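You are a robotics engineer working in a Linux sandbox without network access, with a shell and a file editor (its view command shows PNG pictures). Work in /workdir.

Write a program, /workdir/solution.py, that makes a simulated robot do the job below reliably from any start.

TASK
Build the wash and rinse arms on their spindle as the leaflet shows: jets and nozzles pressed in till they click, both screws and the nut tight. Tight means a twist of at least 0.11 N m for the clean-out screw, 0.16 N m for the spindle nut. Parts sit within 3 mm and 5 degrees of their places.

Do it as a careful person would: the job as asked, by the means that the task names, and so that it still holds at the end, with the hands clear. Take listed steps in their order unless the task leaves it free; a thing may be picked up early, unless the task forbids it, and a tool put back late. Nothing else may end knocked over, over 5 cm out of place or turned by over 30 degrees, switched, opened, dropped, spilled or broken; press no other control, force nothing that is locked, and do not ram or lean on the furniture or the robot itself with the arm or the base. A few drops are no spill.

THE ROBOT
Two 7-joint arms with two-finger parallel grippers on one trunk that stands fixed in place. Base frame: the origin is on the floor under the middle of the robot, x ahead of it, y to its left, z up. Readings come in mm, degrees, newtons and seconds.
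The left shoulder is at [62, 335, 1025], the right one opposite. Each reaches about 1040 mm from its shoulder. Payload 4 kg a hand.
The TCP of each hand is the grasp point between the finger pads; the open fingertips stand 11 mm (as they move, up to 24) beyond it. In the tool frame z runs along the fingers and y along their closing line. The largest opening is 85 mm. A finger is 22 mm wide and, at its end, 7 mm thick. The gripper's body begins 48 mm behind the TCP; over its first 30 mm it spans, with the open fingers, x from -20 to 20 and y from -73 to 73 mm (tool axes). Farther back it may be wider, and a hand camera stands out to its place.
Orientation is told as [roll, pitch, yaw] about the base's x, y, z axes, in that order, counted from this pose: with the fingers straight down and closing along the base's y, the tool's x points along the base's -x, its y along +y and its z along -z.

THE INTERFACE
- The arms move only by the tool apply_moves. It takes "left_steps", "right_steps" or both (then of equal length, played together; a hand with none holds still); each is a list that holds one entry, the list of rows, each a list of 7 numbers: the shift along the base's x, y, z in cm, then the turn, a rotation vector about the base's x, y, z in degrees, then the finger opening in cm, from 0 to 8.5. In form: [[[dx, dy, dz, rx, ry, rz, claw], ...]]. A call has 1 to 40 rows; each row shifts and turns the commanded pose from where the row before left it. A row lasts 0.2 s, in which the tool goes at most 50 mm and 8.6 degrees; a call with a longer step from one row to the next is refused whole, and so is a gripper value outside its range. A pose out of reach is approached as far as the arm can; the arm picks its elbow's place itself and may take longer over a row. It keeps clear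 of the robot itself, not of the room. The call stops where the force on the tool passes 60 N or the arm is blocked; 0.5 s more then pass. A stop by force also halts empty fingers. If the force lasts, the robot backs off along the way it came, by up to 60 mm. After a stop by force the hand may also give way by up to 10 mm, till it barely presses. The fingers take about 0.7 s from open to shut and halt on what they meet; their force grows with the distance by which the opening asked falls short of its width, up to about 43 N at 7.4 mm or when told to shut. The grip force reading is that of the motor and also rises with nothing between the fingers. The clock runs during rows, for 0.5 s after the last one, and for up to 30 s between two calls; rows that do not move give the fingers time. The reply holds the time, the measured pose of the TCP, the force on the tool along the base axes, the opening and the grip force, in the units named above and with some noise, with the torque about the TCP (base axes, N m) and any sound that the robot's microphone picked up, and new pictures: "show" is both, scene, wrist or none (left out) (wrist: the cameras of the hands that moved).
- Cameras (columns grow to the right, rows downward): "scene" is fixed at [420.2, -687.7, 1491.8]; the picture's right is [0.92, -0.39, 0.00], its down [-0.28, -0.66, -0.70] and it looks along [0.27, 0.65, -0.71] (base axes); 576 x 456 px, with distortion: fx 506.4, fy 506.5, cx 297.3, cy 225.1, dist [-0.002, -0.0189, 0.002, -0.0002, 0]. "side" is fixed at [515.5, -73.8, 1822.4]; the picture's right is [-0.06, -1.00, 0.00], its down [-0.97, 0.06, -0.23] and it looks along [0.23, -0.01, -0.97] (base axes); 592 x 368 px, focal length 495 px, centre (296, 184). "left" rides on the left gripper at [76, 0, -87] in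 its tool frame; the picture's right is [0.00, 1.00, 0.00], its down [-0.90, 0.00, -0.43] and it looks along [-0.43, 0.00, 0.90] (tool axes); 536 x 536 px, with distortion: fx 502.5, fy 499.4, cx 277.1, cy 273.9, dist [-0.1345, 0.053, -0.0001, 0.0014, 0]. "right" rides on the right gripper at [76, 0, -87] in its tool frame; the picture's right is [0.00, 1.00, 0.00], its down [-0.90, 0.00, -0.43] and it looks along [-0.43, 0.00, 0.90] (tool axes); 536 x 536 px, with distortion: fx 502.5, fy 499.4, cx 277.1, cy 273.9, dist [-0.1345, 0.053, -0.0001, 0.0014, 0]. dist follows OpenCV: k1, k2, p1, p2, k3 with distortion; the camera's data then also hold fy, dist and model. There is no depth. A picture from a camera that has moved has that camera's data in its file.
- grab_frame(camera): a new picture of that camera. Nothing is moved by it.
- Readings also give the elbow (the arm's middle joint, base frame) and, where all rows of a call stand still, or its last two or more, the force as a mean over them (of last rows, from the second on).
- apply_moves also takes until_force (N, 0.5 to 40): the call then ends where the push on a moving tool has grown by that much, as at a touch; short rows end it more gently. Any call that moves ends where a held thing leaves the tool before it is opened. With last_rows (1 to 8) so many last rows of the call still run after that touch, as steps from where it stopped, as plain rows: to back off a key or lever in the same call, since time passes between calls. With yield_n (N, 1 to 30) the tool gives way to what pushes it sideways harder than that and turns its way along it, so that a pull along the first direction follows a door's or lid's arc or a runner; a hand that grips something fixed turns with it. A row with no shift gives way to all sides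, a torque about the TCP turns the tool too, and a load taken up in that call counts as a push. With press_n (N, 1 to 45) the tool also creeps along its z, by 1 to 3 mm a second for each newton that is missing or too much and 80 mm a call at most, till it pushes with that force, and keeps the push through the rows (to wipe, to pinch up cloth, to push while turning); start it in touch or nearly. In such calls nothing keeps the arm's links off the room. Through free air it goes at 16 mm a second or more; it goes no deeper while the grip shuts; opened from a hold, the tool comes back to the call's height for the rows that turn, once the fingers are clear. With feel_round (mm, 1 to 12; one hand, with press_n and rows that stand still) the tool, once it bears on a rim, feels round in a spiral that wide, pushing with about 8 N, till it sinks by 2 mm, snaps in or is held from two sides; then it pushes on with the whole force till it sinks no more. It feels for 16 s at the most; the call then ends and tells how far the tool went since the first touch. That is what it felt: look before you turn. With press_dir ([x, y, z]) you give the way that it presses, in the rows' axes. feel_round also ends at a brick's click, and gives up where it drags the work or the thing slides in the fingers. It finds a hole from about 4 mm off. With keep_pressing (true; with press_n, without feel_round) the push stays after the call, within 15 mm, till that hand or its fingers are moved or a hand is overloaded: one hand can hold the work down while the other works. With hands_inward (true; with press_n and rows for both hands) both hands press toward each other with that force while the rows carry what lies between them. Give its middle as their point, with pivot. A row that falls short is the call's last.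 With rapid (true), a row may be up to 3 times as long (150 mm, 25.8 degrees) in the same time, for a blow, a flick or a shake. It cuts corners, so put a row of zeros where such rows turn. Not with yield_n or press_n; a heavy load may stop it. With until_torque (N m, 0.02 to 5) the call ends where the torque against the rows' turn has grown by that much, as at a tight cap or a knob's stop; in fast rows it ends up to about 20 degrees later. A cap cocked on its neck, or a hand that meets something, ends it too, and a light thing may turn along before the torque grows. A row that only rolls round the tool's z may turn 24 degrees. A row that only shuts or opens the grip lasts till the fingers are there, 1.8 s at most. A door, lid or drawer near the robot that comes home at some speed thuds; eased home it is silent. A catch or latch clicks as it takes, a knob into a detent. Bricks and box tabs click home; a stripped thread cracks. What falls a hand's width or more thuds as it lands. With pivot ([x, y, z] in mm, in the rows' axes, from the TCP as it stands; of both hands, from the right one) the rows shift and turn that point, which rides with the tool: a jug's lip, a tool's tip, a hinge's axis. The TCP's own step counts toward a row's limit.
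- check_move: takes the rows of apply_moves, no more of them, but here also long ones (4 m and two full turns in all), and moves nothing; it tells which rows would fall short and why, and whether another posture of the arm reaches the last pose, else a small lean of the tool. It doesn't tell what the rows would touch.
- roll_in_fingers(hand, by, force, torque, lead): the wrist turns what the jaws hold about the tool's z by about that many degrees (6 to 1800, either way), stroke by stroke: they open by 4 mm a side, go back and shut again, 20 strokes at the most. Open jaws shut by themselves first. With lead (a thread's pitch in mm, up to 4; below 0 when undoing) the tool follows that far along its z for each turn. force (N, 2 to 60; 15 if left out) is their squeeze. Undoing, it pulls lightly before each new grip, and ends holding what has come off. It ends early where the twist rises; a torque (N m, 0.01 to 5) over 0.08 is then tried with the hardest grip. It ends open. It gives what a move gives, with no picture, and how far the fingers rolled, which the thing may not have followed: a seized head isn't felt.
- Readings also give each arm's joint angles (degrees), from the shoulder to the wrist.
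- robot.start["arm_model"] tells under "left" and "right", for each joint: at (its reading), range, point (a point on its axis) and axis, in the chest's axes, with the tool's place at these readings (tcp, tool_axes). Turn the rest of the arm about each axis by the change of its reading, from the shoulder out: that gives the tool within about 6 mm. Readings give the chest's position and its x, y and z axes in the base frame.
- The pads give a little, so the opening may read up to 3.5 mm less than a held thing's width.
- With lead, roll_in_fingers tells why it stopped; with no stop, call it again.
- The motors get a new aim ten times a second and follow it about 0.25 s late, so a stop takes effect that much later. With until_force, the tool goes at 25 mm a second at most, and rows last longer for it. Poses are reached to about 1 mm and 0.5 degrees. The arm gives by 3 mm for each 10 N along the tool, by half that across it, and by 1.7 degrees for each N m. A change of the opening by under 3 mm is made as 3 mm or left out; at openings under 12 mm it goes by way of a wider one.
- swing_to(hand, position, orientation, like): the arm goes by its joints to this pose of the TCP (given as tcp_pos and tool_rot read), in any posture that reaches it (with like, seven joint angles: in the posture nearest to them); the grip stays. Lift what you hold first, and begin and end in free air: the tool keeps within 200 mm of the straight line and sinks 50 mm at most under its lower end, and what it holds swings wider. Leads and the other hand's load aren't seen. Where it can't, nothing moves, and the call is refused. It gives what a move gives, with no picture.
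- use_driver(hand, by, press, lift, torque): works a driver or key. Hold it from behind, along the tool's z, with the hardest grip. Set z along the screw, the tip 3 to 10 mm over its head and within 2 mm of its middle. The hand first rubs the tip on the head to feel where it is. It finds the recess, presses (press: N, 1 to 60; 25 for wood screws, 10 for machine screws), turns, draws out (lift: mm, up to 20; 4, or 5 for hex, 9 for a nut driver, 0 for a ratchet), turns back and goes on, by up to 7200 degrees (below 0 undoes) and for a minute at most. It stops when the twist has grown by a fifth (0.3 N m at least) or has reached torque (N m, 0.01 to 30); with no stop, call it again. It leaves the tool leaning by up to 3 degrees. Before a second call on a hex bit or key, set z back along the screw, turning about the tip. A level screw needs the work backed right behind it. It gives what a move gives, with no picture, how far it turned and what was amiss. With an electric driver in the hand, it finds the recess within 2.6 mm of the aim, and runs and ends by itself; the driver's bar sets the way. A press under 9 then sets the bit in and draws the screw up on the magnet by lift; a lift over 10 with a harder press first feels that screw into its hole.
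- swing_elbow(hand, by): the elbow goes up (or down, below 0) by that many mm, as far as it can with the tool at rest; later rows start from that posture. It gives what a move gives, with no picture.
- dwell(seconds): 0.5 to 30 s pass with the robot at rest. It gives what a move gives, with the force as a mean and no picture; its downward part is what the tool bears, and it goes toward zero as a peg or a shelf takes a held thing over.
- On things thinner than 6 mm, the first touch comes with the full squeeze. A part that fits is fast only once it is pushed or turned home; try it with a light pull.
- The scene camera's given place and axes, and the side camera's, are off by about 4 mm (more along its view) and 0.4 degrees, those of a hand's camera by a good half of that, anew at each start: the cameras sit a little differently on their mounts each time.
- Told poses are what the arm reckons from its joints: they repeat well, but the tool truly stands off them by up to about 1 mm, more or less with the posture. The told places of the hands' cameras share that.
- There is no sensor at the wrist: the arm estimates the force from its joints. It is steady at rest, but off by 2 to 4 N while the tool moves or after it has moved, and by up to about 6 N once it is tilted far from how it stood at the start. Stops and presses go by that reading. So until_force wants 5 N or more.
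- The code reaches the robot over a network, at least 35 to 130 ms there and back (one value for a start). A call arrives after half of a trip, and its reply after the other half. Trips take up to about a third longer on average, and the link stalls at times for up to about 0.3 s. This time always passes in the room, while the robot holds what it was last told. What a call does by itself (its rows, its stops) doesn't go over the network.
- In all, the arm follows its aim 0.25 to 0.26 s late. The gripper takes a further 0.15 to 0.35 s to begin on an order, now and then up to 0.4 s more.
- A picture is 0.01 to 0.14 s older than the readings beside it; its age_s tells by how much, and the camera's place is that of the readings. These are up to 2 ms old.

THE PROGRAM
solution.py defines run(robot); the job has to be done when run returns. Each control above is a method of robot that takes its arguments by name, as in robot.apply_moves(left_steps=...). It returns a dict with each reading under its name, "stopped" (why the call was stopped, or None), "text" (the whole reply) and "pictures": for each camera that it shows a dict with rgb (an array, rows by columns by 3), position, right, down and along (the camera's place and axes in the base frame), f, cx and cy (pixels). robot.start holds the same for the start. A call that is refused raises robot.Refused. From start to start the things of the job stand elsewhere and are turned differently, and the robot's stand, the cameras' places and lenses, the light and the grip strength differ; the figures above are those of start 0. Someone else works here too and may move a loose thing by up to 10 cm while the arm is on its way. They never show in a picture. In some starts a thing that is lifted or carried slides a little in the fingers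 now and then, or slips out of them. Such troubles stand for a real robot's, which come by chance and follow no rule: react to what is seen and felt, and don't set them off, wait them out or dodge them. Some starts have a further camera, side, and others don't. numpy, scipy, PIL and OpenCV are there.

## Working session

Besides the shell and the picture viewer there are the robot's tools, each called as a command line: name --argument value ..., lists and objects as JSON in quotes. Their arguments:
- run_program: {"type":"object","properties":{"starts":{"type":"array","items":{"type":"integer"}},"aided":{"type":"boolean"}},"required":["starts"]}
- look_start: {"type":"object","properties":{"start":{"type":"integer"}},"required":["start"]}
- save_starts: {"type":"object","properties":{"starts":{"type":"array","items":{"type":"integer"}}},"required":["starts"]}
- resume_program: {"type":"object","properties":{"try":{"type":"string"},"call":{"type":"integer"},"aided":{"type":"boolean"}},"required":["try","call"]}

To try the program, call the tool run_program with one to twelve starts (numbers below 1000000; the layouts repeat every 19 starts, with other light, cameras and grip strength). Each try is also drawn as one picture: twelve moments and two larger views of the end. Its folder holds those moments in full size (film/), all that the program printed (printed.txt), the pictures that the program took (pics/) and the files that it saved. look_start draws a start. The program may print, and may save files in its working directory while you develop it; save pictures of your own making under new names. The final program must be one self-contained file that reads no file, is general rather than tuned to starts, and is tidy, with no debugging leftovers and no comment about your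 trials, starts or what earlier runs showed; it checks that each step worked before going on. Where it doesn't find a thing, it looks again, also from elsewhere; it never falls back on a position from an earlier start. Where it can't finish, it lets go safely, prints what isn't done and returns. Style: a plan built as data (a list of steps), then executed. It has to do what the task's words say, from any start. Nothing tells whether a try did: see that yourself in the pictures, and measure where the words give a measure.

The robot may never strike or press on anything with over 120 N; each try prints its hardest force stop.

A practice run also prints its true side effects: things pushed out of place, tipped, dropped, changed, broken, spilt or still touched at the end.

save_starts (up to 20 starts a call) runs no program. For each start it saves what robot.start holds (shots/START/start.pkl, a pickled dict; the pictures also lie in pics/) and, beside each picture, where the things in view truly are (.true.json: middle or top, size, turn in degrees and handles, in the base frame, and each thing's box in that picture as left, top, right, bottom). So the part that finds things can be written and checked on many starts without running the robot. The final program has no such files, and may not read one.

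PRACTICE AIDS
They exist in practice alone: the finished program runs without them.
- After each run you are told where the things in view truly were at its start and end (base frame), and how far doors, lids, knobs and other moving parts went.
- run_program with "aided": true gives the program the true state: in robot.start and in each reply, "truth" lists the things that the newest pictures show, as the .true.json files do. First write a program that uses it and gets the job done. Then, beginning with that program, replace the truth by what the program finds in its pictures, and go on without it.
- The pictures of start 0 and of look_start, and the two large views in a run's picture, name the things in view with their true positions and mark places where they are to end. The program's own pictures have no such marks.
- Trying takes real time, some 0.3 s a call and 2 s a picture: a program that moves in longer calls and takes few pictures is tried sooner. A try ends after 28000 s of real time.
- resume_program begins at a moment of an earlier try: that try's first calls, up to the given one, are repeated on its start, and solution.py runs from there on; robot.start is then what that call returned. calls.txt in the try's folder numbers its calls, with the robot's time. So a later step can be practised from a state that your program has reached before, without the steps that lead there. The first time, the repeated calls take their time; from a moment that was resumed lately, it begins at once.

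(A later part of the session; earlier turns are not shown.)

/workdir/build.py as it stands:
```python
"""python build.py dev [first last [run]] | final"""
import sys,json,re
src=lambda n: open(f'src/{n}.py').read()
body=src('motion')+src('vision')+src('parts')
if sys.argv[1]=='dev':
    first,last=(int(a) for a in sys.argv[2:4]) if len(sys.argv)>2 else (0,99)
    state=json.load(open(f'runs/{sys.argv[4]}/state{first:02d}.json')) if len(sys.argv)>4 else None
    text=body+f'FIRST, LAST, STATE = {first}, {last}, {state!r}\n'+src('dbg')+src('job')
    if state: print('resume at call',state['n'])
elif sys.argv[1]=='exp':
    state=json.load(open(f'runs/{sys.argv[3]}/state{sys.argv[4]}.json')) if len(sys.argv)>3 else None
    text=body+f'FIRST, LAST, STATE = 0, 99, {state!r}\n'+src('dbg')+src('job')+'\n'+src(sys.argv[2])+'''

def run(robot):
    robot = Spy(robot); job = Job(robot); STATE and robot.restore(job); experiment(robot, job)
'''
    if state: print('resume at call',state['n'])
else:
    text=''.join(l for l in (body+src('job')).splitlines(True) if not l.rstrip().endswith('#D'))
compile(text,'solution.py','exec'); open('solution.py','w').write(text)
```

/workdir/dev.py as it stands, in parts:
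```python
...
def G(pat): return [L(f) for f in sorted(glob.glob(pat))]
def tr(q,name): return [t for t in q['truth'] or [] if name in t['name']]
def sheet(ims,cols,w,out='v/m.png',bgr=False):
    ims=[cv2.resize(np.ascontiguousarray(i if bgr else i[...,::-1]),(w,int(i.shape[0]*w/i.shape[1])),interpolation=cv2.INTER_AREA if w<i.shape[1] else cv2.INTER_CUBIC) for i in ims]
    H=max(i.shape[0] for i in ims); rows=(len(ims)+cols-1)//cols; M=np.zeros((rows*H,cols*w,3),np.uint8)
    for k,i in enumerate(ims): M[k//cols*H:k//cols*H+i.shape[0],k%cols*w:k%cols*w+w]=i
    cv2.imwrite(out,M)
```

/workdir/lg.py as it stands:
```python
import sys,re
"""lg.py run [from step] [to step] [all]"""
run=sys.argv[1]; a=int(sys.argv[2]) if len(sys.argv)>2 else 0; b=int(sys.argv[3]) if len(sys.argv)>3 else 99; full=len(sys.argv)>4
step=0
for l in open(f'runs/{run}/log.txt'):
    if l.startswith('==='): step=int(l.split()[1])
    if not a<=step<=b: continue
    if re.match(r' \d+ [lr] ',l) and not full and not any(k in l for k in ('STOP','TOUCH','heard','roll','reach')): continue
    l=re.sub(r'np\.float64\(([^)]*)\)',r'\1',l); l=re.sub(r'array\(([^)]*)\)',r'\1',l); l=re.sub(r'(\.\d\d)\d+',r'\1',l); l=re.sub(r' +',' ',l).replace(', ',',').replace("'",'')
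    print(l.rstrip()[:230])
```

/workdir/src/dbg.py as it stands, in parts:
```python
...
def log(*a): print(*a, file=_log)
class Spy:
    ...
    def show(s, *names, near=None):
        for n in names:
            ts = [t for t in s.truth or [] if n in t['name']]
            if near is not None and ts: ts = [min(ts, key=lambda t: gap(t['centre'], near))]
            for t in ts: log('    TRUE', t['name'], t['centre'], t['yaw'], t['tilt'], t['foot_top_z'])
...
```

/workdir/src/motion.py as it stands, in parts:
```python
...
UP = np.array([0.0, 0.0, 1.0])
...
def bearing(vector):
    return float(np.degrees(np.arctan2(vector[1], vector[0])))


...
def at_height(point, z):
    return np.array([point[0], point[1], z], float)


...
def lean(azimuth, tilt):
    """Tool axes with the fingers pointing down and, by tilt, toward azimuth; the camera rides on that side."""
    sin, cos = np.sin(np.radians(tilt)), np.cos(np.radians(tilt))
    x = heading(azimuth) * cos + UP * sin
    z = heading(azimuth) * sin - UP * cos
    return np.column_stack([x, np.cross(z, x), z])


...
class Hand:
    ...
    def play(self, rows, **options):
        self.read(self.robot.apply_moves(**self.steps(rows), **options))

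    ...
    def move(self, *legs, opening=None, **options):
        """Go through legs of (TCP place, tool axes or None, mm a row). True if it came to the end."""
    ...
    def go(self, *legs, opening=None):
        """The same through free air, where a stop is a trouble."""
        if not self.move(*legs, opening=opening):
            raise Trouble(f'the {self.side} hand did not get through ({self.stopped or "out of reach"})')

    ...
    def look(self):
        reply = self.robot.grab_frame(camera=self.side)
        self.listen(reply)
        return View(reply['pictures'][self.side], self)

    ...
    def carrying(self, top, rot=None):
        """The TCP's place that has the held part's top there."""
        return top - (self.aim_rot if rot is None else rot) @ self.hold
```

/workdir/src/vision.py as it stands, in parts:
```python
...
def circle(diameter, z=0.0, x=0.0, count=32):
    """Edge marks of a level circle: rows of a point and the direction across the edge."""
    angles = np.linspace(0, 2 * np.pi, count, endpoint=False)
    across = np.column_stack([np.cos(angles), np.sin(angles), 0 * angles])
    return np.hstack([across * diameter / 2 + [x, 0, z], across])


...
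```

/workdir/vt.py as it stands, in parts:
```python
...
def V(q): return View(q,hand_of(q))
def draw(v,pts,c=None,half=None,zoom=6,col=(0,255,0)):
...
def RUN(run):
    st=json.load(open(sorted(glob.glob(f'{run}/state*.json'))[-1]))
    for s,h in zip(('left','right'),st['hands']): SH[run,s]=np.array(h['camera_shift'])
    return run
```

```bash
cd /workdir && python lg.py 030_start306 25 26 all | cut -c1-200 | awk 'NR>38' | head -64; grep -n "^507\|^ *507" runs/030_start305/calls.txt | cut -c1-300
```

```text
 455 r 2 [660.1,-365.4,799.1] [0.2,20.0,-179.9] F[-2.6,-0.5,-1.5] Tz0.02 w23.6 t870.8/1449
 456 r 4 {until_force: 9} [660.3,-365.9,784.1] [0.2,20.0,-179.9] F[0.3,0.9,0.2] Tz0.11 w23.6 t872.1/1453
 457 r 1 [660.4,-365.8,784.2] [0.2,20.0,-179.9] F[0.7,1.0,0.4] Tz0.1 w14.0 t873.5/1457
 458 r 6 [659.6,-365.7,830.1] [0.2,20.0,-179.9] F[0.1,1.4,-2.7] Tz-0.29 w14.0 t875.2/1462
held rinse nozzle shift [0.16 0.1 0. ] 0.52 [ 659.1 -365.7 814. ]
 TRUE rinse nozzle [661.0,17.0,870.0] 102.0 1 [860.0,881.0]
 460 r 12 [699.2,-145.4,938.0] [0.1,20.3,-163.7] F[-0.3,1.2,-0.2] Tz-0.01 w13.7 t878.2/1473
held rinse nozzle shift [-0.58 -0.32 0. ] 0.53 [ 698.3 -145.9 921.9]
 TRUE rinse nozzle [661.0,17.0,870.0] 102.0 1 [860.0,881.0]
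hole [712.1 -83.4 875. ] -242.2 0.36 [ 739.09 -134.3 872. ] [0. 0.4 0. ] 0.44
 TRUE rinse arm [712.0,-83.0,864.0] 117.0 2 [847.0,880.0]
 462 r 3 [740.4,-133.3,929.7] [0.0,20.1,-163.7] F[-0.1,0.5,1.9] Tz-0.02 w13.7 t879.8/1479
 463 r 4 [739.8,-134.1,911.0] [0.0,20.0,-163.2] F[-0.5,1.2,-0.4] Tz-0.08 w13.7 t881.1/1483
 464 r 1 [739.9,-133.9,911.1] [-0.1,20.0,-163.2] F[-0.6,1.1,-0.6] Tz-0.07 w13.7 t881.9/1485
miss [-0.18 -0.1 23. ]
 465 r 5 [740.7,-133.3,906.3] [-0.1,20.2,-163.2] F[-2.3,-0.8,4.9] Tz-0.12 w13.7 t883.4/1491
entered 1.1 [ 0.7 0.5 18.2] [-2.3 -0.8 4.9]
 TRUE rinse nozzle [660.0,16.0,872.0] 102.0 1 [862.0,883.0]
 TRUE rinse arm [713.0,-83.0,863.0] 118.0 1 [849.0,877.0]
 467 r 3 {press_n: 9,press_dir: [0,0,-1],feel_round: 2} [741.0,-133.5,900.9] [-0.1,20.1,-165.2] F[-3.2,-2.5,7.8] Tz0.06 w13.7 t900.4/1578 the right tool went since the first touch: [0.3,-0.1,-5.6]|hea
felt -4.3 [ 0.9 0.3 12.8] [-3.2 -2.5 7.8]
pressed True [-3.2 -2.5 7.8] [0.5 1.2 0.8]
 468 r 1 [741.1,-133.5,900.9] [-0.3,20.1,-164.3] F[-2.1,-0.2,6.4] Tz-0.06 w13.7 t901.1/1583
 TRUE rinse nozzle [660.0,16.0,874.0] 102.0 1 [864.0,884.0]
 TRUE rinse arm [713.0,-83.0,863.0] 118.0 0 [851.0,875.0]
 470 r 1 [740.9,-133.7,901.1] [-0.3,20.1,-164.4] F[0.0,0.5,0.6] Tz-0.02 w23.6 t902.7/1590
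 471 r 3 [740.9,-133.4,918.2] [-0.3,20.0,-163.9] F[1.4,0.1,0.7] Tz-0.02 w23.6 t903.9/1594
 TRUE rinse nozzle [661.0,17.0,872.0] 102.0 0 [862.0,882.0]
 TRUE rinse arm [713.0,-83.0,863.0] 118.0 1 [849.0,878.0]
CLICKED True
=== 26 press a rinse nozzle into the rinse arm till it clicks call 472 t=903.9
 473 r 9 [599.1,-345.3,1029.6] [0.3,34.9,180.0] F[0.9,1.5,-3.3] Tz-0.03 w84.8 t906.3/1602
find rinse nozzle [([660.8,-315.6],0,0.61)]
 475 r 7 [662.9,-315.3,824.0] [-0.1,19.9,179.8] F[-0.2,1.5,-2.9] Tz-0.07 w23.6 t908.5/1610
near [ 659.57 -315.19 768. ] 0.0 0.55 1.0
 TRUE rinse nozzle [661.0,16.0,871.0] 102.0 1 [861.0,881.0]
 477 r 2 [659.8,-314.2,798.7] [-0.1,19.9,179.8] F[-1.1,1.0,0.6] Tz-0.04 w23.6 t909.5/1613
 478 r 4 {until_force: 9} [660.3,-315.7,784.0] [-0.1,19.8,179.8] F[-0.9,0.2,0.2] Tz-0.03 w23.6 t910.9/1617
 479 r 1 [660.3,-315.6,784.0] [-0.1,19.8,179.8] F[-0.9,0.3,0.2] Tz-0.03 w14.0 t912.0/1620
 480 r 6 [660.2,-315.0,830.3] [0.1,20.2,179.8] F[-1.8,0.7,-0.9] Tz-0.13 w14.0 t913.7/1625
held rinse nozzle shift [ 0.16 -0.16 0. ] 0.52 [ 659.7 -315.2 814.3]
 TRUE rinse nozzle [661.0,16.0,871.0] 102.0 1 [861.0,881.0]
 482 r 11 [712.6,-212.5,990.4] [0.1,19.9,-170.1] F[-0.2,0.3,-0.5] Tz0.0 w0.0 t916.0/1633 heard: thud STOP e held thing left the tool; the commanded pose is
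TROUBLE the rinse nozzle has slipped out of the fingers
 483 r swin {position: [600.0,-345.0,1030.0],orientation: [0.0,35.0,180.0]} [600.2,-345.5,1029.6] [-0.1,35.1,179.9] F[-0.4,-0.3,-1.2] Tz0.03 w0.0 t918.5/1641 heard: thud
 484 l 1 [669.5,-1.4,887.2] [0.3,35.0,117.8] F[-0.6,0.5,-0.1] Tz0.2 w28.1 t919.7/1644 heard: thud,thud,thud,thud
 485 l 4 [669.2,-1.9,946.8] [0.3,35.0,117.8] F[-1.3,-0.3,-0.3] Tz0.26 w28.1 t921.0/1645
 486 l 11 [590.2,244.9,1050.7] [0.1,35.2,-179.7] F[-0.5,1.4,1.7] Tz0.0 w84.8 t923.9/1647
 487 r 2 [583.0,-317.3,1015.6] [0.1,35.1,-178.1] F[-1.1,0.1,-1.0] Tz-0.02 w66.1 t924.9/1648
 489 r 1 [563.6,-343.4,1015.0] [0.0,35.1,179.0] F[-3.1,-0.3,-0.2] Tz0.1 w85.1 t925.8/1650
 491 r 5 [724.0,-344.2,1014.9] [0.1,34.9,179.1] F[0.0,0.4,-1.9] Tz-0.03 w85.1 t927.7/1652
 493 r 7 [568.8,-141.4,1015.5] [0.1,35.0,-159.1] F[-0.3,-0.4,0.4] Tz0.03 w85.1 t929.9/1655
 495 r 5 [728.1,-136.4,1016.1] [-0.1,34.8,-163.2] F[-0.5,-1.2,0.3] Tz0.18 w85.1 t931.8/1657
 497 r 11 [569.2,-545.6,1015.5] [-0.3,35.0,157.4] F[-0.9,1.8,0.0] Tz-0.01 w85.1 t934.9/1660
 499 r 7 [762.4,-565.0,946.2] [-0.1,34.9,153.6] F[-0.6,0.7,-0.8] Tz-0.12 w85.1 t937.1/1663
 501 r 8 [610.8,-606.5,945.9] [0.1,35.0,153.6] F[-1.3,1.8,-0.3] Tz-0.15 w85.1 t939.3/1665
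 503 r 8 [668.1,-753.2,946.2] [0.1,35.0,153.5] F[-2.4,-0.9,1.0] Tz0.07 w85.1 t941.5/1668
locate rinse nozzle [ 757. -680. 753.] [ 748.4 -677. 750.8] [ 0.39 -0.19 -0.9 ] 0.14
 TRUE rinse nozzle [660.0,16.0,872.0] 102.0 0 [862.0,882.0]
 505 r 8 [727.8,-550.7,1015.2] [0.2,35.1,161.9] F[-1.1,0.2,-1.2] Tz0.07 w85.1 t946.5/1675
 507 r 7 [914.7,-438.5,946.8] [0.1,35.0,166.2] F[0.2,0.2,-1.2] Tz-0.11 w85.1 t948.8/1678
 509 r 8 [775.7,-511.6,944.5] [0.0,34.9,166.2] F[-1.7,1.4,-1.2] Tz-0.07 w85.1 t951.2/1680
 511 r 8 [863.9,-642.5,945.1] [0.0,34.9,166.2] F[0.7,-0.3,-1.5] Tz-0.04 w85.1 t953.7/1683
locate rinse nozzle [ 934. -551. 753.] [ 934. -544.6 773.5] [ 0.51 0.16 -0.84] 0.23
507:507 940.7 s apply_moves
```

```bash
cd /workdir && python lg.py 030_start300 33 33 | cut -c1-200 | head -50; echo; grep -h -B6 -A3 "held thing left" runs/030_start305/log.txt | cut -c1-220 | head -40
```

```text
=== 33 line up the arms call 706 t=1377.5
plate [763.4 -52.4 786. ] 79.6 0.28
arm rinse arm -155.1 0.33 expected -155.0
 TRUE rinse arm [764.0,-54.0,863.0] -155.0 0 [851.0,875.0]
 TRUE spindle stand [765.0,-54.0,820.0] -99.0 0 [740.0,900.0]
plate [764.3 -52.6 786. ] 80.5 0.28
arm rinse arm -237.4 0.42 expected -236.4
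 TRUE rinse arm [765.0,-54.0,863.0] 122.0 0 [851.0,875.0]
 TRUE spindle stand [765.0,-54.0,820.0] -99.0 0 [740.0,900.0]
arm wash arm 203.5 0.31 expected 203.5
 TRUE wash arm [765.0,-54.0,811.0] 23.0 0 [795.0,828.0]
 TRUE spindle stand [765.0,-54.0,820.0] -99.0 0 [740.0,900.0]
plate [764. -52.8 786. ] 80.5 0.29
arm rinse arm -236.5 0.42 expected -237.4
 TRUE rinse arm [765.0,-54.0,863.0] 124.0 0 [851.0,875.0]
 TRUE spindle stand [765.0,-54.0,820.0] -99.0 0 [740.0,900.0]
arm wash arm 262.0 0.31 expected 260.5
 TRUE wash arm [765.0,-54.0,811.0] 82.0 0 [795.0,828.0]
 TRUE spindle stand [765.0,-54.0,820.0] -99.0 0 [740.0,900.0]
plate [762.7 -53.4 786. ] 79.0 0.26
TROUBLE the stand is not where it was
stand []
stand []
stand []
stand []
stand []
TROUBLE the stand is not to be seen
stand []
stand [([762.87,-53.22,786. ],79.25,0.27)]
arm rinse arm -168.1 0.39 expected -172.0
 TRUE rinse arm [764.0,-54.0,863.0] -168.0 0 [851.0,875.0]
 TRUE spindle stand [765.0,-54.0,820.0] -99.0 0 [740.0,900.0]
arm wash arm 262.3 0.29 expected 260.8
 TRUE wash arm [765.0,-54.0,811.0] 82.0 0 [795.0,828.0]
 TRUE spindle stand [765.0,-54.0,820.0] -99.0 0 [740.0,900.0]
plate [763.2 -53.5 786. ] 79.2 0.25
TROUBLE the stand is not where it was
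stand []
stand []
stand []
stand [([763.47,-53.69,786. ],82.38,0.27)]
arm rinse arm -168.0 0.43 expected -165.0
 TRUE rinse arm [764.0,-54.0,863.0] -168.0 0 [851.0,875.0]
 TRUE spindle stand [765.0,-54.0,820.0] -99.0 0 [740.0,900.0]
arm wash arm 262.2 0.32 expected 265.4
 TRUE wash arm [765.0,-54.0,811.0] 82.0 0 [795.0,828.0]
 TRUE spindle stand [765.0,-54.0,820.0] -99.0 0 [740.0,900.0]
plate [762.9 -53.6 786. ] 79.1 0.26
TROUBLE the stand is not where it was
stand []

 223 r 1  [655.2, -117.1, 844.2] [0.1, 24.9, -160.3] F[2.1, -1.6, -0.3] Tz0.12 w27.2 t499.7/678  
 224 r 3  [656.5, -117.9, 857.8] [0.0, 24.5, -160.3] F[-2.3, -0.6, -6.9] Tz-0.01 w26.9 t500.9/680  
    TRUE wash jet [659.0, -117.0, 835.0] -70.0 5 [824.0, 846.0]
    TRUE wash arm [752.0, -86.0, 813.0] -161.0 5 [784.0, 843.0]
CLICKED True
=== 15 press a wash jet into the wash arm till it clicks call 225 t=500.9
 226 r 3  [668.6, -134.9, 908.8] [0.1, 16.4, -160.3] F[1.3, 0.0, -1.0] Tz0.0 w0.0 t501.9/682  STOP e held thing left the tool; the commanded pose is 
TROUBLE the right hand did not get through (stopped in row 2 (right hand): the held thing left the tool; the commanded pose is now the measured one)
 227 r 1  [673.5, -149.0, 939.3] [0.2, 10.0, -159.9] F[0.8, -0.6, -0.8] Tz0.01 w0.0 t502.9/683  
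 228 r 21 {'until_force': 9} [673.7, -149.7, 835.3] [0.2, 10.0, -159.9] F[1.4, -1.6, 0.7] Tz0.1 w0.0 t507.6/686  
 229 r 35 {'until_force': 14} [730.0, 12.3, 835.8] [0.2, 10.0, -159.9] F[0.7, -1.3, -0.9] Tz0.12 w0.0 t517.4/718  
```

```bash
cd /workdir && cat > src/e7.py <<'EOF'
def experiment(robot, job):
    hand = job.left
    hand.opening = 0
    hand.aim, hand.aim_rot = hand.pos, hand.rot
    z0 = hand.pos[2]
    for limit in (14, 20, 28):
        ok = hand.move((at_height(hand.aim, z0 - 25), None, 4), until_force=limit)
        hand.look(); robot.show('wash arm', 'bush')
        log('PUSH', limit, ok, hand.pos[2] - z0, hand.force)
        if ok: break
EOF
python build.py exp e7
```

```text
(no output)
```

resume_program --try "030_start307" --call 64 --aided true

```text
start 307: the program ran to its end; ended at 116 s after 6 calls; force stops 0; side effects: wash arms wash is still touched; picture: runs/031_start307/film.png
truly, at the start (base frame, mm): spindle stand middle [729.0, -85.0, 820.0], turned -83.0 degrees; thrust washer middle [658.0, 345.0, 752.0], turned -90.0 degrees; bearing bush middle [657.0, 287.0, 765.0], turned -90.0 degrees; wash arm middle [811.0, 232.0, 764.0], turned -90.0 degrees; arm spacer middle [657.0, 233.0, 759.0], turned -90.0 degrees; rinse arm middle [737.0, 233.0, 760.0], turned -90.0 degrees; top washer middle [657.0, 179.0, 752.0], turned -90.0 degrees; clean-out screw middle [790.0, -420.0, 765.0], turned -90.0 degrees; clean-out screw middle [725.0, -420.0, 765.0], turned -90.0 degrees; wash jet middle [790.0, -265.0, 759.0], turned -90.0 degrees; wash jet middle [790.0, -315.0, 759.0], turned -90.0 degrees; wash jet middle [790.0, -365.0, 759.0], turned -90.0 degrees; wash jet middle [725.0, -265.0, 759.0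], turned -90.0 degrees; wash jet middle [725.0, -315.0, 759.0], turned -90.0 degrees; wash jet middle [725.0, -365.0, 759.0], turned -90.0 degrees; rinse nozzle middle [660.0, -265.0, 758.0], turned -90.0 degrees
truly, at the end (base frame, mm): spindle stand middle [729.0, -85.0, 820.0], turned -83.0 degrees; thrust washer middle [728.0, -85.0, 790.0], turned -122.0 degrees; bearing bush middle [729.0, -85.0, 812.0], turned -122.0 degrees; wash arm middle [730.0, -86.0, 837.0], turned -55.0 degrees; arm spacer middle [657.0, 233.0, 759.0], turned -90.0 degrees; rinse arm middle [737.0, 233.0, 760.0], turned -90.0 degrees; top washer middle [657.0, 179.0, 752.0], turned -90.0 degrees; clean-out screw middle [790.0, -420.0, 765.0], turned -90.0 degrees; clean-out screw middle [725.0, -420.0, 765.0], turned -90.0 degrees; wash jet middle [790.0, -265.0, 759.0], turned -90.0 degrees; wash jet middle [790.0, -315.0, 759.0], turned -90.0 degrees; wash jet middle [790.0, -365.0, 759.0], turned -90.0 degrees; wash jet middle [725.0, -265.0, 759.0], turned -90.0 degrees; wash jet middle [725.0, -315.0, 759.0], turned -90.0 degrees; wash jet middle [725.0, -365.0, 759.0], turned -90.0 degrees; rinse nozzle middle [660.0, -265.0, 758.0], turned -90.0 degrees
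```

```bash
cd /workdir && python lg.py 031_start307 0 99 all | cut -c1-200; python lg.py 030_start307 6 6 all | head -0; cat > x.py <<'EOF'
from vt import *
ims=[]
for f in sorted(glob.glob('runs/031_start307/p*.pkl'))[:2]+sorted(glob.glob('runs/030_start307/p05*_tip.pkl')):
    q=G(f)[0]; ims.append(q['rgb'])
cv2.imwrite('v/m.png',np.hstack(ims)[...,::-1])
EOF
python x.py; cat dev.py
```

```text
 1 l 7 {until_force: 14} [726.5,-83.8,865.0] [-0.2,35.4,147.8] F[3.6,-1.9,-1.4] Tz0.25 w43.7 t111.6/4 TOUCH
 TRUE wash arm [730.0,-86.0,838.0] -56.0 9 [801.0,875.0]
 TRUE bearing bush [728.0,-85.0,812.0] -123.0 0 [795.0,829.0]
PUSH 14 False -1.89 [ 3.6 -1.9 -1.4]
 3 l 6 {until_force: 20} [726.7,-83.9,864.2] [-0.3,35.6,147.7] F[3.5,-2.7,-1.0] Tz0.23 w43.7 t113.7/10 TOUCH
 TRUE wash arm [730.0,-86.0,837.0] -55.0 9 [800.0,875.0]
 TRUE bearing bush [728.0,-85.0,812.0] -122.0 0 [795.0,829.0]
PUSH 20 False -2.69 [ 3.5 -2.7 -1. ]
 5 l 6 {until_force: 28} [726.8,-84.0,863.4] [-0.4,36.4,147.5] F[-4.6,4.1,19.1] Tz0.21 w43.7 t115.7/16
 TRUE wash arm [730.0,-86.0,837.0] -55.0 9 [799.0,876.0]
 TRUE bearing bush [729.0,-85.0,812.0] -122.0 0 [795.0,829.0]
PUSH 28 True -3.5 [-4.6 4.1 19.1]
import pickle,cv2,numpy as np,glob,os
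def L(f):
    q=pickle.load(open(f,'rb')); q['rgb']=cv2.imdecode(np.frombuffer(q['png'],np.uint8),1)[...,::-1].copy(); q['file']=f; return q
def G(pat): return [L(f) for f in sorted(glob.glob(pat))]
def tr(q,name): return [t for t in q['truth'] or [] if name in t['name']]
def sheet(ims,cols,w,out='v/m.png',bgr=False):
    ims=[cv2.resize(np.ascontiguousarray(i if bgr else i[...,::-1]),(w,int(i.shape[0]*w/i.shape[1])),interpolation=cv2.INTER_AREA if w<i.shape[1] else cv2.INTER_CUBIC) for i in ims]
    H=max(i.shape[0] for i in ims); rows=(len(ims)+cols-1)//cols; M=np.zeros((rows*H,cols*w,3),np.uint8)
    for k,i in enumerate(ims): M[k//cols*H:k//cols*H+i.shape[0],k%cols*w:k%cols*w+w]=i
    cv2.imwrite(out,M)Traceback (most recent call last):
  File "/workdir/lg.py", line 10, in <module>
    print(l.rstrip()[:230])
    ~~~~~^^^^^^^^^^^^^^^^^^
BrokenPipeError: [Errno 32] Broken pipe
```

View /workdir/v/m.png

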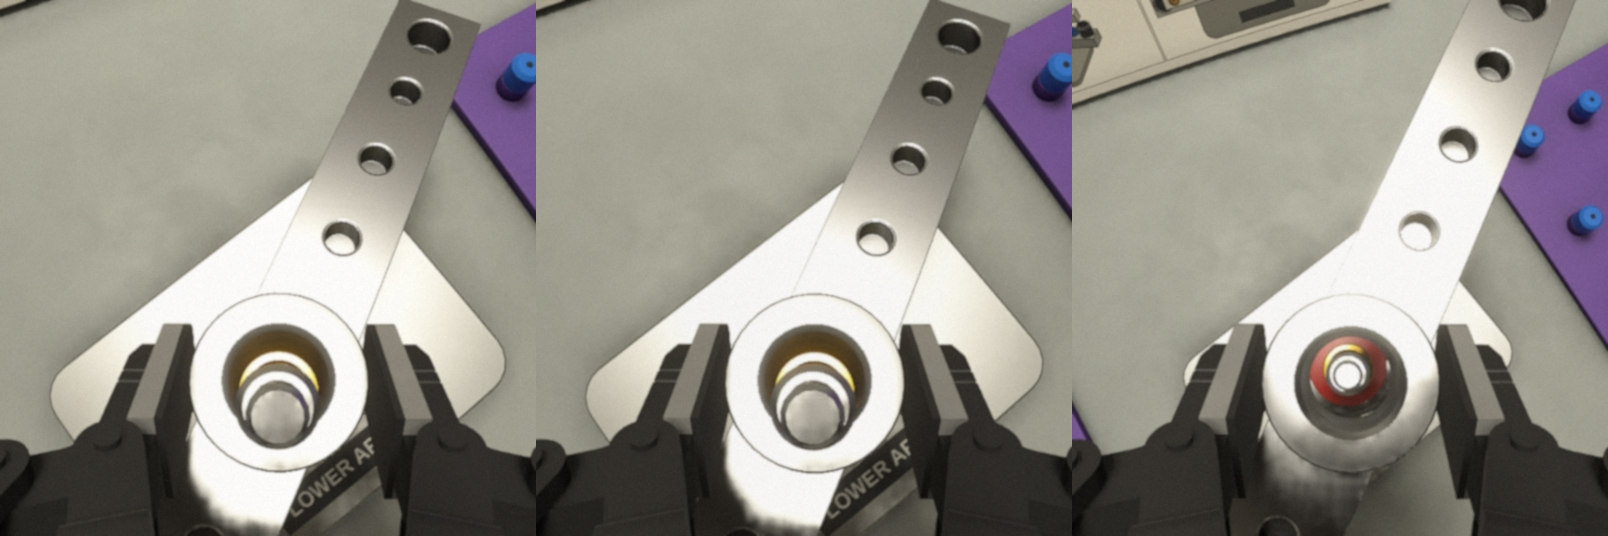

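```bash
cd /workdir && cat > src/e7.py <<'EOF'
def experiment(robot, job):
    hand = job.left
    hand.opening = 0
    hand.aim, hand.aim_rot = hand.pos, hand.rot
    z0 = hand.pos[2]
    hand.look(); robot.show('wash arm', 'bush')
    hand.go(opening=54)
    hand.look(); robot.show('wash arm', 'bush')
    hand.go((hand.aim + UP * 40, None, 10))
    hand.look(); robot.show('wash arm', 'bush')
EOF
python build.py exp e7
```

```text
(no output)
```

resume_program --try "030_start307" --call 64 --aided true

```text
start 307: the program ran to its end; ended at 113 s after 5 calls; force stops 0; side effects: none; picture: runs/032_start307/film.png
truly, at the start (base frame, mm): spindle stand middle [729.0, -85.0, 820.0], turned -83.0 degrees; thrust washer middle [658.0, 345.0, 752.0], turned -90.0 degrees; bearing bush middle [657.0, 287.0, 765.0], turned -90.0 degrees; wash arm middle [811.0, 232.0, 764.0], turned -90.0 degrees; arm spacer middle [657.0, 233.0, 759.0], turned -90.0 degrees; rinse arm middle [737.0, 233.0, 760.0], turned -90.0 degrees; top washer middle [657.0, 179.0, 752.0], turned -90.0 degrees; clean-out screw middle [790.0, -420.0, 765.0], turned -90.0 degrees; clean-out screw middle [725.0, -420.0, 765.0], turned -90.0 degrees; wash jet middle [790.0, -265.0, 759.0], turned -90.0 degrees; wash jet middle [790.0, -315.0, 759.0], turned -90.0 degrees; wash jet middle [790.0, -365.0, 759.0], turned -90.0 degrees; wash jet middle [725.0, -265.0, 759.0], turned -90.0 degrees; wash jet middle [725.0, -315.0, 759.0], turned -90.0 degrees; wash jet middle [725.0, -365.0, 759.0], turned -90.0 degrees; rinse nozzle middle [660.0, -265.0, 758.0], turned -90.0 degrees
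truly, at the end (base frame, mm): spindle stand middle [729.0, -85.0, 820.0], turned -83.0 degrees; thrust washer middle [728.0, -85.0, 790.0], turned -123.0 degrees; bearing bush middle [728.0, -85.0, 812.0], turned -123.0 degrees; wash arm middle [729.0, -86.0, 840.0], turned -57.0 degrees; arm spacer middle [657.0, 233.0, 759.0], turned -90.0 degrees; rinse arm middle [737.0, 233.0, 760.0], turned -90.0 degrees; top washer middle [657.0, 179.0, 752.0], turned -90.0 degrees; clean-out screw middle [790.0, -420.0, 765.0], turned -90.0 degrees; clean-out screw middle [725.0, -420.0, 765.0], turned -90.0 degrees; wash jet middle [790.0, -265.0, 759.0], turned -90.0 degrees; wash jet middle [790.0, -315.0, 759.0], turned -90.0 degrees; wash jet middle [790.0, -365.0, 759.0], turned -90.0 degrees; wash jet middle [725.0, -265.0, 759.0], turned -90.0 degrees; wash jet middle [725.0, -315.0, 759.0], turned -90.0 degrees; wash jet middle [725.0, -365.0, 759.0], turned -90.0 degrees; rinse nozzle middle [660.0, -265.0, 758.0], turned -90.0 degrees
```

```bash
cd /workdir && python lg.py 032_start307 0 99 all | cut -c1-200
```

```text
 TRUE wash arm [729.0,-86.0,840.0] -57.0 6 [808.0,871.0]
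 TRUE bearing bush [728.0,-85.0,812.0] -123.0 0 [795.0,829.0]
 2 l 1 [725.2,-83.5,866.9] [-0.1,35.3,147.8] F[1.7,0.4,0.3] Tz0.2 w54.2 t111.3/3
 TRUE wash arm [729.0,-86.0,840.0] -57.0 6 [810.0,870.0]
 TRUE bearing bush [728.0,-85.0,812.0] -123.0 0 [795.0,829.0]
 4 l 4 [725.1,-82.8,906.5] [-0.1,35.3,147.9] F[1.2,-2.8,0.3] Tz0.12 w54.2 t113.0/5
 TRUE wash arm [729.0,-86.0,840.0] -57.0 6 [810.0,870.0]
 TRUE bearing bush [728.0,-85.0,812.0] -123.0 0 [795.0,829.0]
```

```bash
cd /workdir && cat > src/e7.py <<'EOF'
def experiment(robot, job):
    hand = job.left
    hand.opening = 0
    hand.aim, hand.aim_rot = hand.pos, hand.rot
    z0 = hand.pos[2]
    az = bearing(hand.rot[:, 0])
    mid = np.array([729, -85, 826.0])
    hand.hold = (mid - hand.pos) @ hand.rot
    for tilt in (31, 27, 23, 35, 39, 43, 47, 35):
        rot = lean(az, tilt)
        hand.move((hand.carrying(mid, rot), rot, 3))
        hand.look(); log('TILT', tilt); robot.show('wash arm', 'bush')
    ok = hand.move((at_height(hand.aim, z0 - 27), None, 4), until_force=8)
    hand.look(); robot.show('wash arm', 'bush')
EOF
python build.py exp e7
```

```text
(no output)
```

resume_program --try "030_start307" --call 64 --aided true

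```text
start 307: the program ran to its end; ended at 122 s after 18 calls; force stops 0; side effects: wash arms wash is still touched; picture: runs/033_start307/film.png
truly, at the start (base frame, mm): spindle stand middle [729.0, -85.0, 820.0], turned -83.0 degrees; thrust washer middle [658.0, 345.0, 752.0], turned -90.0 degrees; bearing bush middle [657.0, 287.0, 765.0], turned -90.0 degrees; wash arm middle [811.0, 232.0, 764.0], turned -90.0 degrees; arm spacer middle [657.0, 233.0, 759.0], turned -90.0 degrees; rinse arm middle [737.0, 233.0, 760.0], turned -90.0 degrees; top washer middle [657.0, 179.0, 752.0], turned -90.0 degrees; clean-out screw middle [790.0, -420.0, 765.0], turned -90.0 degrees; clean-out screw middle [725.0, -420.0, 765.0], turned -90.0 degrees; wash jet middle [790.0, -265.0, 759.0], turned -90.0 degrees; wash jet middle [790.0, -315.0, 759.0], turned -90.0 degrees; wash jet middle [790.0, -365.0, 759.0], turned -90.0 degrees; wash jet middle [725.0, -265.0, 759.0], turned -90.0 degrees; wash jet middle [725.0, -315.0, 759.0], turned -90.0 degrees; wash jet middle [725.0, -365.0, 759.0], turned -90.0 degrees; rinse nozzle middle [660.0, -265.0, 758.0], turned -90.0 degrees
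truly, at the end (base frame, mm): spindle stand middle [729.0, -85.0, 820.0], turned -83.0 degrees; thrust washer middle [729.0, -85.0, 790.0], turned -122.0 degrees; bearing bush middle [728.0, -85.0, 812.0], turned -114.0 degrees; wash arm middle [728.0, -86.0, 839.0], turned -47.0 degrees; arm spacer middle [657.0, 233.0, 759.0], turned -90.0 degrees; rinse arm middle [737.0, 233.0, 760.0], turned -90.0 degrees; top washer middle [657.0, 179.0, 752.0], turned -90.0 degrees; clean-out screw middle [790.0, -420.0, 765.0], turned -90.0 degrees; clean-out screw middle [725.0, -420.0, 765.0], turned -90.0 degrees; wash jet middle [790.0, -265.0, 759.0], turned -90.0 degrees; wash jet middle [790.0, -315.0, 759.0], turned -90.0 degrees; wash jet middle [790.0, -365.0, 759.0], turned -90.0 degrees; wash jet middle [725.0, -265.0, 759.0], turned -90.0 degrees; wash jet middle [725.0, -315.0, 759.0], turned -90.0 degrees; wash jet middle [725.0, -365.0, 759.0], turned -90.0 degrees; rinse nozzle middle [660.0, -265.0, 758.0], turned -90.0 degrees
```

```bash
cd /workdir && python lg.py 033_start307 0 99 all | cut -c1-200
```

```text
 1 l 2 [727.7,-84.6,867.3] [0.1,31.1,148.0] F[1.0,0.8,-1.1] Tz0.1 w43.7 t110.9/2
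TILT 31
 TRUE wash arm [730.0,-86.0,840.0] -56.0 8 [804.0,876.0]
 TRUE bearing bush [729.0,-85.0,812.0] -123.0 1 [795.0,829.0]
 3 l 2 [729.2,-85.7,867.4] [0.2,26.3,147.6] F[-1.0,1.9,2.9] Tz0.22 w43.7 t112.1/6
TILT 27
 TRUE wash arm [730.0,-87.0,840.0] -56.0 9 [803.0,877.0]
 TRUE bearing bush [729.0,-85.0,812.0] -122.0 1 [795.0,829.0]
 5 l 2 [730.3,-86.3,867.3] [0.1,22.6,147.8] F[-6.5,6.4,2.4] Tz0.16 w43.7 t113.3/9
TILT 23
 TRUE wash arm [730.0,-86.0,839.0] -55.0 9 [802.0,877.0]
 TRUE bearing bush [728.0,-85.0,812.0] -122.0 0 [795.0,829.0]
 7 l 2 [728.5,-84.6,866.1] [-0.2,35.3,147.6] F[1.2,1.0,-0.2] Tz0.2 w42.8 t114.7/13
TILT 35
 TRUE wash arm [731.0,-86.0,839.0] -50.0 7 [805.0,873.0]
 TRUE bearing bush [729.0,-85.0,812.0] -117.0 0 [795.0,829.0]
 9 l 2 [725.4,-83.4,866.3] [-0.4,39.3,147.6] F[6.9,-1.9,-2.0] Tz0.12 w42.8 t115.9/16
TILT 39
 TRUE wash arm [729.0,-86.0,839.0] -49.0 4 [813.0,866.0]
 TRUE bearing bush [729.0,-85.0,812.0] -116.0 1 [795.0,830.0]
 11 l 2 [722.9,-81.9,865.8] [-0.2,43.3,147.8] F[6.0,-1.2,-3.2] Tz0.19 w42.8 t117.1/19
TILT 43
 TRUE wash arm [728.0,-86.0,839.0] -49.0 0 [823.0,856.0]
 TRUE bearing bush [729.0,-85.0,812.0] -116.0 1 [795.0,830.0]
 13 l 2 [720.2,-80.2,865.3] [0.2,47.2,148.1] F[4.8,-2.6,-3.0] Tz0.13 w42.8 t118.3/23
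TILT 47
 TRUE wash arm [727.0,-85.0,839.0] -49.0 4 [812.0,867.0]
 TRUE bearing bush [729.0,-85.0,812.0] -116.0 1 [795.0,830.0]
 15 l 3 [724.3,-83.7,867.1] [-0.1,35.2,147.9] F[3.0,0.3,-3.4] Tz0.12 w42.5 t120.0/27
TILT 35
 TRUE wash arm [728.0,-86.0,839.0] -47.0 1 [820.0,859.0]
 TRUE bearing bush [728.0,-85.0,812.0] -115.0 1 [795.0,830.0]
 17 l 7 {until_force: 8} [724.5,-83.8,867.1] [-0.1,35.0,147.9] F[0.4,1.9,-2.5] Tz0.03 w42.5 t121.6/31 TOUCH
 TRUE wash arm [728.0,-86.0,839.0] -47.0 1 [820.0,858.0]
 TRUE bearing bush [728.0,-85.0,812.0] -114.0 1 [795.0,830.0]
```

```bash
cd /workdir && cat > src/e7.py <<'EOF'
def experiment(robot, job):
    hand = job.left
    hand.opening = 0
    hand.aim, hand.aim_rot = hand.pos, hand.rot
    z0 = hand.pos[2]
    az = bearing(hand.rot[:, 0])
    mid = np.array([729, -85, 826.0])
    hand.hold = (mid - hand.pos) @ hand.rot
    for tilt in (45, 35):
        rot = lean(az, tilt)
        hand.move((hand.carrying(mid, rot), rot, 3))
        hand.look(); log('TILT', tilt); robot.show('wash arm', 'bush')
    for k in range(8):
        hand.play([[0, 0, -5, 0, 0, 0]])
        if k % 2: hand.look(); robot.show('wash arm', 'bush')
        if hand.pos[2] < z0 - 26 or hand.stopped: break
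    hand.aim = hand.pos
    hand.go(opening=60)
    hand.look(); robot.show('wash arm', 'bush')
EOF
python build.py exp e7
```

```text
(no output)
```

resume_program --try "030_start307" --call 64 --aided true

```text
start 307: the program ran to its end; ended at 124 s after 18 calls; force stops 0; side effects: none; picture: runs/034_start307/film.png
truly, at the start (base frame, mm): spindle stand middle [729.0, -85.0, 820.0], turned -83.0 degrees; thrust washer middle [658.0, 345.0, 752.0], turned -90.0 degrees; bearing bush middle [657.0, 287.0, 765.0], turned -90.0 degrees; wash arm middle [811.0, 232.0, 764.0], turned -90.0 degrees; arm spacer middle [657.0, 233.0, 759.0], turned -90.0 degrees; rinse arm middle [737.0, 233.0, 760.0], turned -90.0 degrees; top washer middle [657.0, 179.0, 752.0], turned -90.0 degrees; clean-out screw middle [790.0, -420.0, 765.0], turned -90.0 degrees; clean-out screw middle [725.0, -420.0, 765.0], turned -90.0 degrees; wash jet middle [790.0, -265.0, 759.0], turned -90.0 degrees; wash jet middle [790.0, -315.0, 759.0], turned -90.0 degrees; wash jet middle [790.0, -365.0, 759.0], turned -90.0 degrees; wash jet middle [725.0, -265.0, 759.0], turned -90.0 degrees; wash jet middle [725.0, -315.0, 759.0], turned -90.0 degrees; wash jet middle [725.0, -365.0, 759.0], turned -90.0 degrees; rinse nozzle middle [660.0, -265.0, 758.0], turned -90.0 degrees
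truly, at the end (base frame, mm): spindle stand middle [729.0, -85.0, 820.0], turned -83.0 degrees; thrust washer middle [729.0, -85.0, 790.0], turned -122.0 degrees; bearing bush middle [729.0, -85.0, 812.0], turned -116.0 degrees; wash arm middle [730.0, -86.0, 837.0], turned -48.0 degrees; arm spacer middle [657.0, 233.0, 759.0], turned -90.0 degrees; rinse arm middle [737.0, 233.0, 760.0], turned -90.0 degrees; top washer middle [657.0, 179.0, 752.0], turned -90.0 degrees; clean-out screw middle [790.0, -420.0, 765.0], turned -90.0 degrees; clean-out screw middle [725.0, -420.0, 765.0], turned -90.0 degrees; wash jet middle [790.0, -265.0, 759.0], turned -90.0 degrees; wash jet middle [790.0, -315.0, 759.0], turned -90.0 degrees; wash jet middle [790.0, -365.0, 759.0], turned -90.0 degrees; wash jet middle [725.0, -265.0, 759.0], turned -90.0 degrees; wash jet middle [725.0, -315.0, 759.0], turned -90.0 degrees; wash jet middle [725.0, -365.0, 759.0], turned -90.0 degrees; rinse nozzle middle [660.0, -265.0, 758.0], turned -90.0 degrees
```

```bash
cd /workdir && python lg.py 034_start307 0 99 all | cut -c1-200
```

```text
 1 l 3 [720.3,-80.0,865.9] [0.0,45.0,148.0] F[6.0,-2.0,-1.7] Tz0.2 w43.7 t111.1/3
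TILT 45
 TRUE wash arm [728.0,-85.0,840.0] -56.0 2 [819.0,861.0]
 TRUE bearing bush [729.0,-85.0,812.0] -123.0 2 [795.0,830.0]
 3 l 3 [725.3,-83.4,867.1] [0.1,34.6,147.8] F[0.9,-1.3,0.3] Tz0.21 w43.7 t112.5/7
TILT 35
 TRUE wash arm [729.0,-86.0,840.0] -56.0 3 [816.0,864.0]
 TRUE bearing bush [729.0,-85.0,812.0] -122.0 1 [795.0,830.0]
 5 l 1 [725.2,-83.3,867.0] [0.1,34.8,147.8] F[-0.9,-0.2,4.0] Tz0.22 w43.7 t113.7/10
 6 l 1 [725.9,-83.7,866.2] [0.0,35.1,147.7] F[-2.0,1.7,8.4] Tz0.16 w43.7 t114.5/12
 TRUE wash arm [730.0,-86.0,839.0] -56.0 4 [812.0,866.0]
 TRUE bearing bush [729.0,-85.0,812.0] -122.0 1 [795.0,829.0]
 8 l 1 [726.9,-84.0,864.9] [0.0,35.5,147.7] F[-1.4,1.1,10.6] Tz0.22 w43.7 t115.6/15
 9 l 1 [727.0,-84.0,863.8] [0.0,35.7,147.7] F[-3.7,3.5,16.4] Tz0.19 w43.7 t116.4/17
 TRUE wash arm [730.0,-86.0,837.0] -54.0 9 [800.0,874.0]
 TRUE bearing bush [729.0,-85.0,812.0] -122.0 0 [795.0,829.0]
 11 l 1 [727.2,-84.3,863.2] [0.1,36.0,147.7] F[-4.9,5.4,19.9] Tz0.1 w43.1 t117.6/20
 12 l 1 [728.7,-85.4,858.1] [0.0,36.2,147.7] F[-3.5,2.0,19.5] Tz0.22 w42.5 t118.5/22
 TRUE wash arm [730.0,-86.0,837.0] -48.0 8 [800.0,873.0]
 TRUE bearing bush [729.0,-85.0,812.0] -116.0 0 [795.0,829.0]
 14 l 1 [728.7,-85.4,857.9] [-0.1,36.3,147.7] F[-5.6,4.9,23.3] Tz0.16 w42.5 t119.8/26
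 15 l 1 [729.9,-86.1,849.5] [-0.1,36.3,147.7] F[1.0,1.5,21.1] Tz0.25 w42.5 t120.7/28
 TRUE wash arm [730.0,-86.0,837.0] -48.0 8 [800.0,873.0]
 TRUE bearing bush [729.0,-85.0,812.0] -116.0 0 [795.0,829.0]
 17 l 1 [729.7,-86.0,849.8] [-0.1,36.4,147.7] F[0.9,-1.5,0.5] Tz0.21 w60.1 t123.5/34
 TRUE wash arm [730.0,-86.0,837.0] -48.0 8 [801.0,872.0]
 TRUE bearing bush [729.0,-85.0,812.0] -116.0 0 [795.0,829.0]
```

```bash
cd /workdir && cat > src/e7.py <<'EOF'
def experiment(robot, job):
    hand = job.left
    hand.opening = 0
    hand.aim, hand.aim_rot = hand.pos, hand.rot
    z0 = hand.pos[2]
    p0 = hand.pos.copy()
    hand.move((hand.aim + UP * 14, None, 3))
    hand.look(); robot.show('wash arm', 'bush')
    for dx, dy in ((-1.5, 1.5), (-2.5, 0), (0, 2.5)):
        hand.move((p0 + [dx, dy, 14], None, 3))
        ok = hand.move((at_height(hand.aim, z0 - 27), None, 2), until_force=6)
        hand.look(); log('TRY', dx, dy); robot.show('wash arm', 'bush')
        if hand.pos[2] < z0 - 15: break
        hand.move((at_height(hand.aim, z0 + 14), None, 3))
        hand.look(); robot.show('wash arm', 'bush')
EOF
python build.py exp e7
```

```text
(no output)
```

resume_program --try "030_start307" --call 64 --aided true

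```text
start 307: the program ran to its end; ended at 129 s after 17 calls; force stops 0; side effects: wash arms wash is still touched; picture: runs/035_start307/film.png
truly, at the start (base frame, mm): spindle stand middle [729.0, -85.0, 820.0], turned -83.0 degrees; thrust washer middle [658.0, 345.0, 752.0], turned -90.0 degrees; bearing bush middle [657.0, 287.0, 765.0], turned -90.0 degrees; wash arm middle [811.0, 232.0, 764.0], turned -90.0 degrees; arm spacer middle [657.0, 233.0, 759.0], turned -90.0 degrees; rinse arm middle [737.0, 233.0, 760.0], turned -90.0 degrees; top washer middle [657.0, 179.0, 752.0], turned -90.0 degrees; clean-out screw middle [790.0, -420.0, 765.0], turned -90.0 degrees; clean-out screw middle [725.0, -420.0, 765.0], turned -90.0 degrees; wash jet middle [790.0, -265.0, 759.0], turned -90.0 degrees; wash jet middle [790.0, -315.0, 759.0], turned -90.0 degrees; wash jet middle [790.0, -365.0, 759.0], turned -90.0 degrees; wash jet middle [725.0, -265.0, 759.0], turned -90.0 degrees; wash jet middle [725.0, -315.0, 759.0], turned -90.0 degrees; wash jet middle [725.0, -365.0, 759.0], turned -90.0 degrees; rinse nozzle middle [660.0, -265.0, 758.0], turned -90.0 degrees
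truly, at the end (base frame, mm): spindle stand middle [729.0, -85.0, 820.0], turned -83.0 degrees; thrust washer middle [728.0, -85.0, 790.0], turned -123.0 degrees; bearing bush middle [729.0, -85.0, 825.0], turned -122.0 degrees; wash arm middle [728.0, -85.0, 853.0], turned -56.0 degrees; arm spacer middle [657.0, 233.0, 759.0], turned -90.0 degrees; rinse arm middle [737.0, 233.0, 760.0], turned -90.0 degrees; top washer middle [657.0, 179.0, 752.0], turned -90.0 degrees; clean-out screw middle [790.0, -420.0, 765.0], turned -90.0 degrees; clean-out screw middle [725.0, -420.0, 765.0], turned -90.0 degrees; wash jet middle [790.0, -265.0, 759.0], turned -90.0 degrees; wash jet middle [790.0, -315.0, 759.0], turned -90.0 degrees; wash jet middle [790.0, -365.0, 759.0], turned -90.0 degrees; wash jet middle [725.0, -265.0, 759.0], turned -90.0 degrees; wash jet middle [725.0, -315.0, 759.0], turned -90.0 degrees; wash jet middle [725.0, -365.0, 759.0], turned -90.0 degrees; rinse nozzle middle [660.0, -265.0, 758.0], turned -90.0 degrees
```

```bash
cd /workdir && python lg.py 035_start307 0 99 all | cut -c1-200
```

```text
 1 l 5 [725.4,-83.5,879.9] [-0.1,35.2,147.9] F[1.5,0.1,-4.7] Tz0.13 w43.7 t111.5/3
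 TRUE wash arm [729.0,-86.0,853.0] -56.0 6 [823.0,883.0]
 TRUE bearing bush [729.0,-85.0,825.0] -123.0 0 [808.0,842.0]
 3 l 1 [725.0,-82.8,881.0] [-0.1,35.6,147.8] F[4.0,-4.4,-5.3] Tz0.27 w43.7 t112.5/5
 4 l 21 {until_force: 6} [725.0,-82.7,867.1] [-0.1,35.6,147.8] F[3.5,-2.6,-0.2] Tz0.2 w43.7 t115.4/11 TOUCH
TRY -1.5 1.5
 TRUE wash arm [729.0,-85.0,840.0] -56.0 5 [811.0,869.0]
 TRUE bearing bush [729.0,-85.0,812.0] -123.0 0 [795.0,829.0]
 6 l 5 [724.3,-82.4,875.6] [-0.1,35.1,147.8] F[6.2,-3.4,-5.9] Tz0.14 w43.7 t117.2/15
 TRUE wash arm [729.0,-85.0,849.0] -56.0 3 [824.0,873.0]
 TRUE bearing bush [729.0,-85.0,821.0] -123.0 2 [804.0,838.0]
 8 l 2 [724.2,-82.4,882.4] [-0.3,35.1,147.8] F[6.7,-0.6,-5.2] Tz-0.22 w43.7 t118.4/19
 9 l 21 {until_force: 6} [724.1,-82.7,870.7] [-0.2,35.2,147.8] F[6.3,-3.6,-3.4] Tz0.22 w43.7 t121.0/24 TOUCH
TRY -2.5 0
 TRUE wash arm [728.0,-85.0,844.0] -56.0 3 [820.0,867.0]
 TRUE bearing bush [729.0,-85.0,816.0] -122.0 2 [798.0,833.0]
 11 l 4 [724.3,-82.2,878.3] [-0.3,35.1,147.8] F[6.4,-3.4,-7.8] Tz0.11 w43.7 t122.7/27
 TRUE wash arm [728.0,-85.0,851.0] -56.0 3 [828.0,874.0]
 TRUE bearing bush [729.0,-85.0,823.0] -122.0 2 [806.0,841.0]
 13 l 1 [724.3,-82.1,878.8] [-0.2,35.0,147.8] F[3.5,-2.0,-6.0] Tz0.02 w43.7 t123.7/30
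 14 l 20 {until_force: 6} [724.4,-82.3,866.7] [-0.1,35.2,147.8] F[3.2,-3.4,-1.0] Tz0.18 w43.7 t126.8/36 TOUCH
TRY 0 2.5
 TRUE wash arm [729.0,-85.0,840.0] -56.0 3 [815.0,864.0]
 TRUE bearing bush [728.0,-85.0,812.0] -122.0 0 [795.0,829.0]
 16 l 5 [724.1,-82.0,880.2] [-0.1,35.0,147.8] F[1.4,-1.1,-3.8] Tz0.0 w43.7 t128.7/40
 TRUE wash arm [728.0,-85.0,853.0] -56.0 2 [831.0,875.0]
 TRUE bearing bush [729.0,-85.0,825.0] -122.0 1 [808.0,843.0]
```

```bash
cd /workdir && cat > x.py <<'EOF'
from vt import *
ims=[]
for run,pat,z in (('runs/030_start304','*_r_hole.pkl',828),('runs/030_start301','*_r_hole.pkl',828)):
    RUN(run); q=G(f'{run}/p{pat}')[2]; v=V(q); t=tr(q,'wash arm')[0]
    c=np.array([*t['centre'][:2],z]); ims.append(draw(v,c+circle(44,count=8)[:,:3]))
run='runs/030_start307'; RUN(run)
for q in G(f'{run}/p05*_tip.pkl')+G(f'{run}/p051*near.pkl'):
    v=V(q); t=tr(q,'wash arm')[0]; c=np.array([*t['centre'][:2],t['foot_top_z'][1]]); ims.append(draw(v,c+circle(44,count=8)[:,:3]))
sheet(ims,4,450)
EOF
python x.py
```

```text
(no output)
```

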